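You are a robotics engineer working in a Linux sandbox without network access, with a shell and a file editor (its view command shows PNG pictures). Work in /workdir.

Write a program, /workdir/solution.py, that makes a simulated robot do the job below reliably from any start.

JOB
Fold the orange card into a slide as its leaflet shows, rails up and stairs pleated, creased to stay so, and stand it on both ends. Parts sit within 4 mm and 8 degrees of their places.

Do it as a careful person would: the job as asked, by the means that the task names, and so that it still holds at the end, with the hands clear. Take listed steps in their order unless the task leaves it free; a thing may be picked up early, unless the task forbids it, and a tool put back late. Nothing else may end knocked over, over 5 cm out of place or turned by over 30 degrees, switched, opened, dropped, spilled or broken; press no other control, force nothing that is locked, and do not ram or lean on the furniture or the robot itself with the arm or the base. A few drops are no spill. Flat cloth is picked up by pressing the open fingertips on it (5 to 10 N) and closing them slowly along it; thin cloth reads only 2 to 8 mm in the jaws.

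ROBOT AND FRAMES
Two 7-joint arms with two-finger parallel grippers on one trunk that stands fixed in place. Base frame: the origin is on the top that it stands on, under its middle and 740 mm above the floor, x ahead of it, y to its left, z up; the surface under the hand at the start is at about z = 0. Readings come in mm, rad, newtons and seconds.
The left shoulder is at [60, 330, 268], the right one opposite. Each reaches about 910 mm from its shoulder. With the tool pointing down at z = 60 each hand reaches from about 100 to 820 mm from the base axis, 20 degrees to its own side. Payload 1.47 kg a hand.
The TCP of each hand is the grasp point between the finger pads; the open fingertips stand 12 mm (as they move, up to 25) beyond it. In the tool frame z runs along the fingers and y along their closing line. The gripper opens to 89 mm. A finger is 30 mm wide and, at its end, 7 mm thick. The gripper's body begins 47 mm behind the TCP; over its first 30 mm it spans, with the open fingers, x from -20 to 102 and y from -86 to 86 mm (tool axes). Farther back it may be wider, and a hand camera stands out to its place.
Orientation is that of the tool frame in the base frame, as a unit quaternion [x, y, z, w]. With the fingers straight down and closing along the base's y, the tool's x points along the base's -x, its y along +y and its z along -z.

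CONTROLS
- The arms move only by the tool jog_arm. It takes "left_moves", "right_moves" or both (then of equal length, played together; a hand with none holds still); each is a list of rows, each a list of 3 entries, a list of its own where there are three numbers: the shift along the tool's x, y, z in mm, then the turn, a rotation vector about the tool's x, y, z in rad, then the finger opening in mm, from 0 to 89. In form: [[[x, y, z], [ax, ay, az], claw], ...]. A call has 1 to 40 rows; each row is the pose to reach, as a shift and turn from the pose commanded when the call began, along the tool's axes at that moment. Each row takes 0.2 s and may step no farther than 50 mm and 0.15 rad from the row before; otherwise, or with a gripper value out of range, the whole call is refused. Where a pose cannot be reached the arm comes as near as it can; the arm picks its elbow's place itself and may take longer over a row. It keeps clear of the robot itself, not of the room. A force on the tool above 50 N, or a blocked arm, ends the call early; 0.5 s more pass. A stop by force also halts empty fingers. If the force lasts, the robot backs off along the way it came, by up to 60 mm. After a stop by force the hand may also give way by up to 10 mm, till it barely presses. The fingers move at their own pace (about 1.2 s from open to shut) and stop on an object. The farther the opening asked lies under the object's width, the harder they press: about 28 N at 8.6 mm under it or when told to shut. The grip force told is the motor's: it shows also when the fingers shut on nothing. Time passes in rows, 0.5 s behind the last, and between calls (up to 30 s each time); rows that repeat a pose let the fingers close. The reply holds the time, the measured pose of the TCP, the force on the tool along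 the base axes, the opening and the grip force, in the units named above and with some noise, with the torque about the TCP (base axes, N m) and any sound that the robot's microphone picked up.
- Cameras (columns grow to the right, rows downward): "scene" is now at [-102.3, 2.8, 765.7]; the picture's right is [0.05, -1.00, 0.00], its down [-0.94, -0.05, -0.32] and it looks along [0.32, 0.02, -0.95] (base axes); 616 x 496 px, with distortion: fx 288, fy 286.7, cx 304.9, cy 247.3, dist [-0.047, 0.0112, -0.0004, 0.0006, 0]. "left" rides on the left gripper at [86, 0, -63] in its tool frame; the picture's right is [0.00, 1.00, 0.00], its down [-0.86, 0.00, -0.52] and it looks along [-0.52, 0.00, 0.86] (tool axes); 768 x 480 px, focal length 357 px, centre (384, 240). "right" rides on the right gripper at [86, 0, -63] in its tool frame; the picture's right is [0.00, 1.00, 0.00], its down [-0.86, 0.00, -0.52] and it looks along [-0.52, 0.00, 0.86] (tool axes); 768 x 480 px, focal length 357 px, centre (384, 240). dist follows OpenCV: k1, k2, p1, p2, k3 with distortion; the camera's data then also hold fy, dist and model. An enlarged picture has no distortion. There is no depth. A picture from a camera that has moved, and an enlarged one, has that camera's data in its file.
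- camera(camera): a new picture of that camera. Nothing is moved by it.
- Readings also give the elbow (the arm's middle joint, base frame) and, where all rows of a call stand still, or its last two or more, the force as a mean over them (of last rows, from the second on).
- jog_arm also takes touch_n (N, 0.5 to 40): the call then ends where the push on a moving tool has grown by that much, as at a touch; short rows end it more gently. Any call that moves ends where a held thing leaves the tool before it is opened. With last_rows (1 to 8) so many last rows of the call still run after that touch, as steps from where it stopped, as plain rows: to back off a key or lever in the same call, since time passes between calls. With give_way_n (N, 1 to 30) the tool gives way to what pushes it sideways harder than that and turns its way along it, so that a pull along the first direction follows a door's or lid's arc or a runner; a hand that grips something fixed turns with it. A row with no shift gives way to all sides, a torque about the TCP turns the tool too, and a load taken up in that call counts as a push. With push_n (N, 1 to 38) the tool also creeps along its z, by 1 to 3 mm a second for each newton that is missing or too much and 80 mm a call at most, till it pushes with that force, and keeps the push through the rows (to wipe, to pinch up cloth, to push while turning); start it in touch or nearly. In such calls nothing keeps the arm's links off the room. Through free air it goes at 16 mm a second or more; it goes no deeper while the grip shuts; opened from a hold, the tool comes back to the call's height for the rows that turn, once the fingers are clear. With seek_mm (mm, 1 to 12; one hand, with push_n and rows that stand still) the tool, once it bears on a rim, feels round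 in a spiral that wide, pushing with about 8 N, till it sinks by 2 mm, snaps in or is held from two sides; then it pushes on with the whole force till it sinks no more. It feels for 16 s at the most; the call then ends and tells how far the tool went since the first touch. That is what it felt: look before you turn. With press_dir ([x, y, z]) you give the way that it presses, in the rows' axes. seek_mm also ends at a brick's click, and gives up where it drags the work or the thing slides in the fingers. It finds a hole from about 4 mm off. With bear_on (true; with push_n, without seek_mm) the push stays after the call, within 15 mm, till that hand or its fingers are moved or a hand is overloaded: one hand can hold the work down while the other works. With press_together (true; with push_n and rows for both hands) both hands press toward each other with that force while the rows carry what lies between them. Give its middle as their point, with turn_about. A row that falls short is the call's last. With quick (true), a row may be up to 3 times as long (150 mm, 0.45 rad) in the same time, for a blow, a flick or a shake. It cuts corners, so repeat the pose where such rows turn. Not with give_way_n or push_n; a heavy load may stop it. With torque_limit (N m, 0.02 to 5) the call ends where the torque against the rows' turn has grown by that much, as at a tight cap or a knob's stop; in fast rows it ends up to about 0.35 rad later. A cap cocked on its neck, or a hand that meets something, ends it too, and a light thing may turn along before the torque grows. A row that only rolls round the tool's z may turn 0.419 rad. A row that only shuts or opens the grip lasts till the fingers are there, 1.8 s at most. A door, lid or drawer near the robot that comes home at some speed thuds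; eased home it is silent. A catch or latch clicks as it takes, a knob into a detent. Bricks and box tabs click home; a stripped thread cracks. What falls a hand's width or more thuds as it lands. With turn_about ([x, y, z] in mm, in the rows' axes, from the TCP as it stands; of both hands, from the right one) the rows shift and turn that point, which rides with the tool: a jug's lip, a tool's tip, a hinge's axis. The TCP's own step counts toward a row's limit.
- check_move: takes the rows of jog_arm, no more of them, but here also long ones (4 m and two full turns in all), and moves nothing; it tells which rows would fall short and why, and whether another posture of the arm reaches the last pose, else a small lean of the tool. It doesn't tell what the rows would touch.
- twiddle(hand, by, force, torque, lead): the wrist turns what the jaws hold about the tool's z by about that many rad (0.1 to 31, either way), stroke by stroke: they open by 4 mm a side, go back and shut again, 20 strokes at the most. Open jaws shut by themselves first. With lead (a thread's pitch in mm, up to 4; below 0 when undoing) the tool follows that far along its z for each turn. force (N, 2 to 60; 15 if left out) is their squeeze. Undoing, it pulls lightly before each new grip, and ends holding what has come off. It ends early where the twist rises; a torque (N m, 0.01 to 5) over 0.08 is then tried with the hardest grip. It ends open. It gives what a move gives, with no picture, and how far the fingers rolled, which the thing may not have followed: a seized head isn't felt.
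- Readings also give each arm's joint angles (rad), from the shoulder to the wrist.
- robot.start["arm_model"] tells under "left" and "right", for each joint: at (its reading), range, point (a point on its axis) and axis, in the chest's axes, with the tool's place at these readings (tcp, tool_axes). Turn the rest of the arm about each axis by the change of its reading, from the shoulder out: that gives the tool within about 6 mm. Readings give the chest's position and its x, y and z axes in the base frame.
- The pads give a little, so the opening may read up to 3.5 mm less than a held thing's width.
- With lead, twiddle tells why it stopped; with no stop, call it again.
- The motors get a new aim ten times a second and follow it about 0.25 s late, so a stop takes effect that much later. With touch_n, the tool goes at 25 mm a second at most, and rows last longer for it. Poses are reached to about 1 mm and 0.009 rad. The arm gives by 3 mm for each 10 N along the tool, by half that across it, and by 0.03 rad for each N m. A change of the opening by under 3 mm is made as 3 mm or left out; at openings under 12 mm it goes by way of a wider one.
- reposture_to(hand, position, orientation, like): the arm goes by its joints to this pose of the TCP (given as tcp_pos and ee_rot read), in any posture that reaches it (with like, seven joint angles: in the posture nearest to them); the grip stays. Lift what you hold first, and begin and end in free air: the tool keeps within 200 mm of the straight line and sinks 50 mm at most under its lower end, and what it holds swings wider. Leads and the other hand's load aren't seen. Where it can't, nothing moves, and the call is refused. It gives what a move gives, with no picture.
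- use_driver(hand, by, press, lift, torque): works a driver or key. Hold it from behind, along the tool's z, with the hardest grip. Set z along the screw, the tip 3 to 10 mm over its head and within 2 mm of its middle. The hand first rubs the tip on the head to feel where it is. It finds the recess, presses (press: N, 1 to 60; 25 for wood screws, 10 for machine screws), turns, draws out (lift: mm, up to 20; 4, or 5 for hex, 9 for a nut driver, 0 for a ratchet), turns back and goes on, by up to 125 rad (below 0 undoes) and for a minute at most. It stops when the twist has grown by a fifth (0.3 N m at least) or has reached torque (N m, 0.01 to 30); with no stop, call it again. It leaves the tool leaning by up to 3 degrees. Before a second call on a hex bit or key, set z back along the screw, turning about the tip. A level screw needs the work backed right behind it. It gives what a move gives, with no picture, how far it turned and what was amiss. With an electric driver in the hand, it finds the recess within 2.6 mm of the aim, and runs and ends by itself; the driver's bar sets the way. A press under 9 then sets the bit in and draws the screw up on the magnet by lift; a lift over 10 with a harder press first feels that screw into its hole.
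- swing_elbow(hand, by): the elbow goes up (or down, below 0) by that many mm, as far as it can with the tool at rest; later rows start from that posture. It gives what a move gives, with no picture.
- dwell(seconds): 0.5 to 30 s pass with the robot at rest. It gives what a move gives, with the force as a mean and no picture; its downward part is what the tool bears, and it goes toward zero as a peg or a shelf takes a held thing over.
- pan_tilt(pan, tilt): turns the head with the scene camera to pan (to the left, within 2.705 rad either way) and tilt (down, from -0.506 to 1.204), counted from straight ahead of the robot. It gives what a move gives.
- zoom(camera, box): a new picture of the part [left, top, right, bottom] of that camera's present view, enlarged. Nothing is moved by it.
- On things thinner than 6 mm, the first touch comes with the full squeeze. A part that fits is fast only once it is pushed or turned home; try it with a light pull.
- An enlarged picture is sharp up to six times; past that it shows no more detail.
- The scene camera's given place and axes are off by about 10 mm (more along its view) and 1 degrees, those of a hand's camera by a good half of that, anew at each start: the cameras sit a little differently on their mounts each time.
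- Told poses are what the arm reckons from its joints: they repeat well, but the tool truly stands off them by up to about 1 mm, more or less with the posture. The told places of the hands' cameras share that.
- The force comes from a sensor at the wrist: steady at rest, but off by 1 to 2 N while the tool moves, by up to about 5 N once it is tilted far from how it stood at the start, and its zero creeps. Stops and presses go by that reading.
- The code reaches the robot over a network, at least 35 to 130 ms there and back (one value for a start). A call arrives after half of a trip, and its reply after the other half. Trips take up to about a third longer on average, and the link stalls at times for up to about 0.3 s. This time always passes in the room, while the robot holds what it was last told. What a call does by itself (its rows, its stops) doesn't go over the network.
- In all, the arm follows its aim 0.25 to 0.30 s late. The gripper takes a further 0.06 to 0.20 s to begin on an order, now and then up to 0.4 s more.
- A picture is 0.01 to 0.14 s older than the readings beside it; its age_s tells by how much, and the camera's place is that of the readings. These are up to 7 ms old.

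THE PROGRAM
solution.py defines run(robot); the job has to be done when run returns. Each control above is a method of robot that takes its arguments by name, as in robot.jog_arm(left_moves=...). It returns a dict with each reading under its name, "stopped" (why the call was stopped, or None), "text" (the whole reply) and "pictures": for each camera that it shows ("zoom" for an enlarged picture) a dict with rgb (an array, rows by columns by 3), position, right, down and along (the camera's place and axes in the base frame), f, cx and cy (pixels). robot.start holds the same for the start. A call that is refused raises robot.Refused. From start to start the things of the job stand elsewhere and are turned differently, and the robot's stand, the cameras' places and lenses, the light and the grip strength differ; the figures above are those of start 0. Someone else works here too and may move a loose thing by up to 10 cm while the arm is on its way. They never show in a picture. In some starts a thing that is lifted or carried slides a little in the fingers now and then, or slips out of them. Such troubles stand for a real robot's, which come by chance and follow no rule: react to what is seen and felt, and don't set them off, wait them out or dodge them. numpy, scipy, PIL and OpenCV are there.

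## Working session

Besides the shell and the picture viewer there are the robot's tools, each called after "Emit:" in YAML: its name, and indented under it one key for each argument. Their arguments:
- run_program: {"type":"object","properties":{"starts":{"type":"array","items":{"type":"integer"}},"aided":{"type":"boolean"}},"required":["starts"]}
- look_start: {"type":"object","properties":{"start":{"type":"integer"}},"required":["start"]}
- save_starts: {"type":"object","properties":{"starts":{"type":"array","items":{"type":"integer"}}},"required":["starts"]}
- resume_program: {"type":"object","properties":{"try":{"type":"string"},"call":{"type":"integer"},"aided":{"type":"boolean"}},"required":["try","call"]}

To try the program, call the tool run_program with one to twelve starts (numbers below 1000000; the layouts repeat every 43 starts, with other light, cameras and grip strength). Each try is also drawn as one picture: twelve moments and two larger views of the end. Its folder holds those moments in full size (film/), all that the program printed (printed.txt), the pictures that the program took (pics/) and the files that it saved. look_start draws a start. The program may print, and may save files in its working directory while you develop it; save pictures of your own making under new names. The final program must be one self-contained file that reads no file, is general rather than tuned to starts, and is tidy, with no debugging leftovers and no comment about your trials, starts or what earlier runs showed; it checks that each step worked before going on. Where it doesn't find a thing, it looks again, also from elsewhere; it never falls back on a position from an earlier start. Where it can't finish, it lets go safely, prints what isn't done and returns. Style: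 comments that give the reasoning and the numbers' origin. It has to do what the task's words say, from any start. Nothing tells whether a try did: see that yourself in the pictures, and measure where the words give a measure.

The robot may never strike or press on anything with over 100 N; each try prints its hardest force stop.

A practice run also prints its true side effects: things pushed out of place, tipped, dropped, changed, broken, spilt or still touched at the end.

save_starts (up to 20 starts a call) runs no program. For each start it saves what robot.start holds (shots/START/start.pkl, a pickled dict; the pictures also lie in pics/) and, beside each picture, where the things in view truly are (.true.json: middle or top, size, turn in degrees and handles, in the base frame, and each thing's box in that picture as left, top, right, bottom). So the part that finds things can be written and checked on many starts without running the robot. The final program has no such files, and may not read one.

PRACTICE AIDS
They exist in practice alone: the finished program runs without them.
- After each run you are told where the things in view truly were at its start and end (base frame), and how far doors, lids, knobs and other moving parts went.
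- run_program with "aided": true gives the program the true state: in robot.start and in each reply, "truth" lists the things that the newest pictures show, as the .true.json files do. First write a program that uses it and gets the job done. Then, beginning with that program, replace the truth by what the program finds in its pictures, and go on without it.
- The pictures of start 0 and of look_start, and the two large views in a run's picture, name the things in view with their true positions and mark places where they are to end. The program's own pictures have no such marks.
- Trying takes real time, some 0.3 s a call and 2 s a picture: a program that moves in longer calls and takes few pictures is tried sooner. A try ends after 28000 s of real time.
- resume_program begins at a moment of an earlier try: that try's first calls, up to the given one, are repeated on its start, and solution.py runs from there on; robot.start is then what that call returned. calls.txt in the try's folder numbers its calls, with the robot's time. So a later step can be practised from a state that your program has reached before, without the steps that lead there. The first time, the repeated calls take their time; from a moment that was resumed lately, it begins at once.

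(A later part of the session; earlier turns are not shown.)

```bash
cd /workdir; ls; wc src/*.py
```

```text
__pycache__
dev
pics
runs
shots
solution.py
src
start0
  112   480  3484 src/a_geom.py
   50   395  2575 src/b_card.py
  114   876  6216 src/c_arm.py
  106   893  6516 src/d_room.py
  219  1436 11490 src/e_view.py
  245  1434 12451 src/f_rig.py
  212  1500 12144 src/g_plan.py
  196  1035  8541 src/h_fetch.py
  281  1885 14846 src/i_fold.py
   83   516  4145 src/j_stand.py
 1618 10450 82408 total
```

```bash
cd /workdir; cat src/a_geom.py src/b_card.py src/c_arm.py src/d_room.py
```

```text
"""Fold the orange card into a slide and stand it on the table.

The flat card cannot be pinched off the table, so one hand shoves it until the chute's foot juts over the
table's open edge, where the first hand takes it by its faces. It is folded in the air, in the leaflet's
order: the second hand raises both rails and bends the platform, keeps hold of the platform while the first
hand pleats the stairs, and stands the slide on a free spot. Before and after each step a model of the card
is fitted to the pictures.

Lengths are in mm, fold angles in degrees, all other angles in rad. Poses are 4 x 4 matrices.
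"""
import itertools
from contextlib import suppress

import cv2
import numpy as np
from scipy import ndimage
from scipy.linalg import block_diag
from scipy.spatial.transform import Rotation

SIDES = ('left', 'right')
X, Y, Z = np.eye(3)


class Trouble(Exception):
    """A step did not work out."""


class Missed(Trouble):
    """The fingers shut on nothing."""


class NoWay(Trouble):
    """An arm cannot get where it should; nothing has gone wrong with the card."""


# ------------------------------------------------------------------------------------------------ poses

def unit(v):
    v = np.asarray(v, float)
    return v / np.linalg.norm(v, axis=-1, keepdims=True)


def pose(rot=np.eye(3), at=(0, 0, 0)):
    rot, at = np.asarray(rot, float), np.asarray(at, float)
    out = np.zeros(np.broadcast_shapes(rot.shape[:-2], at.shape[:-1]) + (4, 4))
    out[..., :3, :3], out[..., :3, 3], out[..., 3, 3] = rot, at, 1
    return out


def shift(x=0., y=0., z=0.):
    return pose(at=np.stack(np.broadcast_arrays(x, y, z), -1))


def turn(axis, angle, through=(0, 0, 0)):
    """A turn by angle (a number or an array of them) about the line along axis through a point."""
    vectors = np.multiply.outer(angle, unit(axis))
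    rot = Rotation.from_rotvec(vectors.reshape(-1, 3)).as_matrix().reshape(vectors.shape + (3,))
    return pose(rot, through - rot @ np.asarray(through, float))


def twist(v):
    """The pose made of a shift v[:3] and a rotation vector v[3:]."""
    return pose(Rotation.from_rotvec(v[..., 3:]).as_matrix(), v[..., :3])


def rotvec(frame):
    return Rotation.from_matrix(frame[..., :3, :3]).as_rotvec()


def inv(frame):
    rot = np.swapaxes(frame[..., :3, :3], -1, -2)
    return pose(rot, -(rot @ frame[..., :3, 3:])[..., 0])


def apply(frame, points):
    return points @ np.swapaxes(frame[..., :3, :3], -1, -2) + frame[..., None, :3, 3]


def apart(a, b):
    """Distance and angle between two poses."""
    step = inv(a) @ b
    return np.linalg.norm(step[..., :3, 3], axis=-1), np.linalg.norm(rotvec(step), axis=-1)


def route(poses, mm=30., rad=.12):
    """Straight legs through the poses, cut into short steps; the first pose is left out."""
    steps = []
    for a, b in zip(poses, poses[1:]):
        far, wide = apart(a, b)
        count = int(max(1, np.ceil(far.max() / mm), np.ceil(wide.max() / rad)))
        spin = rotvec(inv(a) @ b)
        for s in np.arange(1, count + 1) / count:
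            steps.append(pose(at=s * (b - a)[..., :3, 3]) @ a @ pose(Rotation.from_rotvec(s * spin).as_matrix()))
    return steps


def on_table(x, y, yaw, z=0.):
    return shift(x, y, z) @ turn(Z, yaw)


def heading(frame):
    return np.arctan2(frame[..., 1, 0], frame[..., 0, 0])


def wrap(angle):
    return (angle + np.pi) % (2 * np.pi) - np.pi


def at_height(frame, z):
    return shift(z=z - frame[..., 2, 3]) @ frame


# ------------------------------------------------------------------------------------------------- card
# The card's frame lies in its mid-plane: x runs from the chute's foot to the stairs' foot and z stands on
# the printed face. Sizes were measured in enlarged pictures. A fold counts positive towards the printed face.

THICK, HALF, RAIL = 1.8, 24., 17.                # thickness, half the strip's width, a rail's height
CUTS = (0., 160., 204., 232., 260., 288., 316., 344.)     # the chute's foot, six creases, the stairs' foot
TREAD = 28.
# Panel 0 is the chute, 1 the platform, 2 to 6 the stairs, 7 and 8 the rails at +y and -y. Fold i turns panel i + 1.
PANELS = [np.array([[a, -HALF, 0], [b, -HALF, 0], [b, HALF, 0], [a, HALF, 0]]) for a, b in zip(CUTS, CUTS[1:])]
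PANELS += [np.array([[3, s * HALF, 0], [156, s * HALF, 0], [149, s * (HALF + RAIL), 0], [15, s * (HALF + RAIL), 0]])[::s]
           for s in (1, -1)]
CREASES = [((x, 0, 0), -Y) for x in CUTS[1:-1]] + [((0, s * HALF, 0), s * X) for s in (1, -1)]
RAIL_FOLD = {1: 6, -1: 7}
CHUTE, PLATFORM = 0, 1
FOLD_NAMES = ('platform', 'top riser', 'upper tread', 'middle riser', 'lower tread', 'bottom riser',
              'one rail', 'other rail')
LEAFLET = np.array([-42., -94., 94., -94., 94., -94., 92., 92.])        # the finished slide's folds
FLAT = np.zeros(8)


def panel_frames(folds, anchor=CHUTE):
    """For each panel the pose that takes it from the flat card to the folded one; the anchor stays put."""
    frames = [np.eye(4)]
    for i, (point, axis) in enumerate(CREASES):
        frames.append(frames[i if i < 6 else 0] @ turn(axis, np.radians(folds[i]), point))
    return inv(frames[anchor]) @ np.array(frames)


def rim_points(step):
    """Points along every panel's rim: panel, place, direction of the rim and outward direction."""
    rows = []
    for index, corners in enumerate(PANELS):
        for a, b in zip(corners, np.roll(corners, -1, 0)):
            count = max(1, round(np.linalg.norm(b - a) / step))
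            along = unit(b - a)
            rows += [(index, a + (b - a) * (k + .5) / count, along, np.cross(along, Z)) for k in range(count)]
    return [np.array(column) for column in zip(*rows)]


def card_balls(folds, anchor=CHUTE):
    """Balls (x, y, z, radius) that stand for the card when a way is checked."""
    panel, place, _, _ = rim_points(45.)
    points = apply(panel_frames(folds, anchor)[panel], place[:, None])[:, 0]
    return np.c_[points, np.full(len(points), 10.)]


def moved(frame, balls):
    return np.c_[apply(frame, balls[:, :3]), balls[:, 3]]


# --------------------------------------------------------------------------------------- arms and hands

def tip(gap):
    """How far the fingertips stand beyond the TCP: they swing on 55 mm links (12 mm open, 24.5 mm shut)."""
    return np.sqrt(55 ** 2 - (gap / 2 - 9) ** 2) - 29.9


def fingers_at(point, along, camera, gap=THICK):
    """The tool's pose with the fingertips at point, the fingers along along and the camera towards camera."""
    return pose(np.c_[camera, np.cross(along, camera), along], point - tip(gap) * np.asarray(along))


FINGER_BALLS = 8


def hand_balls(gap):
    """Balls in the tool's frame that cover the gripper as pictures show it; the fingers' come first."""
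    y, z = gap / 2, tip(gap)
    pairs = [(-8, y + 4, z - 6, 7), (8, y + 4, z - 6, 7), (0, y + 7, z - 22, 15), (0, y + 13, z - 46, 16),
             (0, 42 + .28 * gap, -62, 20), (0, 22, -80, 33), (0, 20, -120, 37)]
    return np.array([(x, s * y, z, r) for x, y, z, r in pairs for s in (1, -1)]
                    + [(94, 0, -77, 29), (60, 0, -105, 22), (-45, 0, -98, 26), (0, 0, -165, 44)])


# Balls on the right arm's links: (joint that carries it, x, y, z, radius), from the shoulder with all joints at zero.
# The left arm is its mirror image.
LINK_BALLS = np.array([(1, 0, 0, 0, 56), (1, 0, 88, 0, 56), (1, 0, 88, 55, 54), (1, 0, 75, 105, 52), (1, 0, 15, 125, 56),
                       (1, 0, 0, 175, 52), (2, 15, -15, 230, 56),
                       (3, 52, 25, 293, 50), (3, 52, -55, 293, 52), (3, -5, -50, 365, 48), (3, -25, 0, 390, 52),
                       (3, -25, 0, 445, 50),
                       (4, -25, 0, 505, 50), (4, -25, 0, 570, 55), (4, -25, 38, 635, 45), (4, -25, -38, 635, 45),
                       (5, -101, 0, 625, 45), (5, -101, 0, 670, 45)])
SHOULDER, UPPER_ARM, WRIST = 5, 7, 14       # so many balls make the shoulder and the upper arm; here the wrist begins
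JOINT_ROOM = .08                # kept free at both ends of each joint's range


class Arm:
    """Kinematics of one arm from robot.start, for many postures at once."""

    def __init__(self, start, side):
        model = start['arm_model'][side]
        frame = pose(np.transpose(start['chest axes']), start['chest position'])
        points, axes = [], []
        for point, axis, reading in zip(model['point'], model['axis'], model['at']):
            points.append(apply(frame, np.array([point]))[0])
            axes.append(unit(frame[:3, :3] @ axis))
            frame = frame @ turn(axis, -reading, point)
        self.points, self.axes = np.array(points), np.array(axes)
        self.zero = frame @ pose(Rotation.from_matrix(np.transpose(model['tool_axes'])).as_matrix(), model['tcp'])
        self.low, self.high = np.transpose(model['range'])
        self.centres = self.points[1] + LINK_BALLS[:, 1:4] * (1, 1 if side == 'right' else -1, 1)
        self.cross = np.array([np.cross(np.eye(3), axis) for axis in self.axes])

    def links(self, q):
        q = np.asarray(q)[..., None, None]
        rot = np.eye(3) + np.sin(q) * self.cross + (1 - np.cos(q)) * (self.cross @ self.cross)
        frames = pose(rot, self.points - (rot @ self.points[:, :, None])[..., 0])
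        for i in range(1, 7):
            frames[..., i, :, :] = frames[..., i - 1, :, :] @ frames[..., i, :, :]
        return frames

    def tool(self, q):
        return self.links(q)[..., 6, :, :] @ self.zero

    def seeds(self, count, random):
        return random.uniform(self.low + .3, self.high - .3, (count, 7))

    def room(self, q):
        """How far each joint may still go."""
        return np.minimum(q - self.low, self.high - q) - JOINT_ROOM

    def solve(self, goal, q, rounds):
        """Least-motion steps from q towards goal, as jog_arm takes them. Gives the postures and the miss in mm."""
        for count in range(rounds + 1):
            frames = self.links(q)
            tool = frames[..., 6, :, :] @ self.zero
            spin = np.cross(tool[..., :3, :3], goal[..., :3, :3], axis=-2).sum(-1) / 2
            error = np.concatenate([(goal - tool)[..., :3, 3] / 300, spin], -1)     # 300 mm weigh as much as 1 rad
            if count == rounds:
                flipped = (tool[..., :3, :3] * goal[..., :3, :3]).sum((-1, -2)) < 1
                return q, 300 * (np.linalg.norm(error, axis=-1) + flipped)
            axes = (frames[..., :3, :3] @ self.axes[:, :, None])[..., 0]
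            levers = tool[..., None, :3, 3] - apply(frames, self.points[:, None])[..., 0, :]
            rates = np.concatenate([np.cross(axes, levers) / 300, axes], -1)
            damping = (1e-4 + .05 * (error ** 2).sum(-1))[..., None, None] * np.eye(6)
            step = (rates @ np.linalg.solve(np.swapaxes(rates, -1, -2) @ rates + damping, error[..., None]))[..., 0]
            q = np.clip(q + step / np.maximum(1, abs(step).max(-1, keepdims=True) / .4), self.low, self.high)

    def track(self, q, path):
        """The postures (path's steps, starts, 7) in which the tool follows path from each of q, and how much
        room is left to the joints' ends; that is negative where it cannot follow, or only by a sudden swing."""
        postures, room = [], np.full(len(q), np.inf)
        for goal in path:
            new, miss = self.solve(goal, q, 3)
            room = np.minimum(room, self.room(new).min(-1))
            room[(miss > 1) | (abs(new - q).max(-1) > .5)] = -1
            postures.append(q := new)
        return np.array(postures), room

    def balls(self, q, carried):
        """Centres and radii of the balls on the links, followed by those that ride on the tool."""
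        frames = self.links(q)
        own = apply(frames[..., LINK_BALLS[:, 0], :, :], self.centres[:, None])[..., 0, :]
        riding = apply(frames[..., 6, :, :] @ self.zero, carried[:, :3])
        return np.concatenate([own, riding], -2), np.r_[LINK_BALLS[:, 4], carried[:, 3]]


def ball_gaps(centres, radii, others, other_radii):
    """The smallest gap between two sets of balls."""
    squares = ((centres ** 2).sum(-1)[..., None] + (others ** 2).sum(-1)[..., None, :]
               - 2 * centres @ np.swapaxes(others, -1, -2))
    return (np.sqrt(np.maximum(squares, 0)) - radii[:, None] - other_radii).min((-1, -2))


# ------------------------------------------------------------------------------------------------- room

CELL = 4.
GRID = np.stack(np.meshgrid(np.arange(-800, 800, CELL), np.arange(-900, 900, CELL), [0.], indexing='ij'), -1)[:, :, 0]
CLUTTER = 280.          # the tallest thing on the table is the leaflet, 265 mm
TOYS = 125.             # more than the toys on their holders are high, and than the holders reach beyond them
HOVER = 350.            # a hand that points down clears it with its TCP this high
DEPTH = 800.            # the table from its open edge to the wall
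SPACE = 8.              # spacing of the table of distances
MARGIN = 12.            # the least clearance of a planned way; half of it is for the cameras' error
# The robot's own stand as upright boxes with round corners, measured in side views:
# middle (x, y), half the sides (x, y) without the corners, the corners' radius, foot and top.
STAND = [(0, 0, 0, 0, 50, 0, 50), (0, 0, 0, 0, 36, 0, 82), (-16, 0, 85, 21, 4, 82, 107), (-70, 0, 0, 0, 25, 82, 120)]
STAND += [(-.27 * (z - 95), 0, 16, 12, 4, z, z + 30) for z in range(100, 680, 30)]              # the leaning mast
for _y in (330, -330):      # each arm's foot (as stout as check_move takes it to be), its column and its plugs
    STAND += [(60, _y, 0, 0, 67, 0, 100), (60, _y, 0, 0, 52, 0, 230), (25, _y, 35, 0, 26, 15, 75)]
HEAD = (-150, 0, 20, 0, 66, 684, 850)
# Balls that roughly fill the stand, to tell what it hides from a camera.
STAND_BALLS = np.array([(x + dx, y, z, wide + radius + 3) for x, y, long, wide, radius, foot, top in STAND
                        for dx in np.linspace(wide - long, long - wide, 1 + (long - wide) // 12)
                        for z in np.arange(foot + 10, top, 25)])


def cell_of(points):
    return (points[..., :2] - GRID[0, 0, :2]) / CELL


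def patch_sizes(mask):
    """For each cell the side of a square as large as the patch of the mask that it belongs to."""
    labels, _ = ndimage.label(mask)
    return mask * CELL * np.sqrt(np.bincount(labels.ravel()))[labels]


class Room:
    """Where the table is bare, where it ends, and how far any point is from all that must not be touched.

    A place up to the leaflet's height is free if some view shows bare table through it, or bare table lies under it."""

    def __init__(self, views, covered=False):
        """covered marks the cells under the card."""
        # The cells round the stand's feet are hidden by the robot itself.
        feet = np.linalg.norm(GRID, axis=-1) < 130
        for y in (330, -330):
            feet |= np.linalg.norm(GRID - (60, y, 0), axis=-1) < 110
        covered = ndimage.binary_dilation(covered & np.ones_like(feet), iterations=2)
        grounds, toys = [], np.zeros_like(feet)
        for view in views:
            wood, orange = view.wood_and_orange()
            ground = ndimage.binary_opening(wood | orange & covered, iterations=2)
            # The leaflet's drawings are as warm as wood, but small.
            grounds.append(ground & (patch_sizes(ground) > 130))
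            # An orange toy has wood round most of its rim, and an orange drawing has paper.
            spots, count = ndimage.label(ndimage.binary_opening(orange & ~covered, iterations=2))
            rim = (spots > 0) & ~ndimage.binary_erosion(spots)
            votes = ndimage.binary_dilation(grounds[-1], iterations=2) - .4
            toys |= np.bincount(spots[rim], votes[rim], count + 1)[spots] > 0
        # So are the door and far furniture, but they do not hang together with the table.
        wood = np.any(grounds, 0)
        labels, _ = ndimage.label(wood | feet)
        wood &= labels == np.bincount(labels[wood], minlength=1).argmax()
        if wood.sum() * CELL ** 2 < 300 ** 2:
            raise Trouble('the table is not to be seen')

        # The robot is mounted at the table's open side, so that is the nearest edge; the wall is at the opposite one.
        hull = cv2.convexHull(GRID[wood][:, :2].astype(np.float32))[:, 0]
        angles = np.radians(np.arange(0, 360, .2))
        normals = np.c_[np.cos(angles), np.sin(angles)]
        extent = (hull @ normals.T).max(0)
        self.outward, self.edge = np.r_[normals[extent.argmin()], 0], extent.min()

        self.bare = wood | feet | covered
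        blocked = ndimage.binary_opening(~self.bare & (self.beyond_edge(GRID) < -16), iterations=2)
        # Toys lie on holders of the table's own wood, so the table counts as taken all round anything orange.
        toys = cv2.distanceTransform(np.uint8(~toys), cv2.DIST_L2, 0) * CELL < TOYS
        step = round(SPACE / CELL)
        plan = GRID[::step, ::step, None].astype(np.float32)
        z = np.arange(-120, 1000, SPACE, dtype=np.float32)
        field = np.maximum(DEPTH + self.beyond_edge(plan), 0 * z).astype(np.float32)
        grounds = [ndimage.binary_erosion(ground & wood).astype(np.float32) for ground in grounds]
        for level in np.arange(0, CLUTTER, 20, dtype=np.float32):
            solid = blocked.copy()
            for view, ground in zip(views, grounds):
                eye = view.frame[:3, 3]
                behind = eye + (GRID - eye) * eye[2] / max(eye[2] - level, 1)
                solid &= view.sample(ground, cell_of(behind)[..., ::-1]) < 1
            solid |= toys & (level < TOYS)
            sideways = CELL * cv2.distanceTransform(np.uint8(~solid), cv2.DIST_L2, 0)[::step, ::step, None]
            field = np.minimum(field, np.hypot(sideways, np.maximum(abs(z - level - 10) - 10, 0)))
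        for x, y, long, wide, radius, foot, top in STAND + [HEAD]:
            sideways = np.linalg.norm(np.maximum(abs(plan[..., :2] - np.float32([x, y])) - np.float32([long, wide]), 0), axis=-1)
            outside = np.hypot(np.maximum(sideways - radius, 0), np.maximum(0, np.maximum(foot - z, z - top)))
            field = np.minimum(field, outside + np.minimum(outside, MARGIN / 2))    # no camera is needed to place the stand
        self.field, self.corner = field, np.r_[GRID[0, 0, :2], z[0]]

    def beyond_edge(self, points):
        return points @ self.outward - self.edge

    def to_things(self, points):
        """Distance to the things on the table, the wall and the robot's stand."""
        index = ((points - self.corner) / SPACE).reshape(-1, 3).T
        return ndimage.map_coordinates(self.field, index, order=1, mode='nearest').reshape(points.shape[:-1])

    def to_table(self, points):
        return np.hypot(np.maximum(self.beyond_edge(points), 0), np.maximum(points[..., 2], 0))
```

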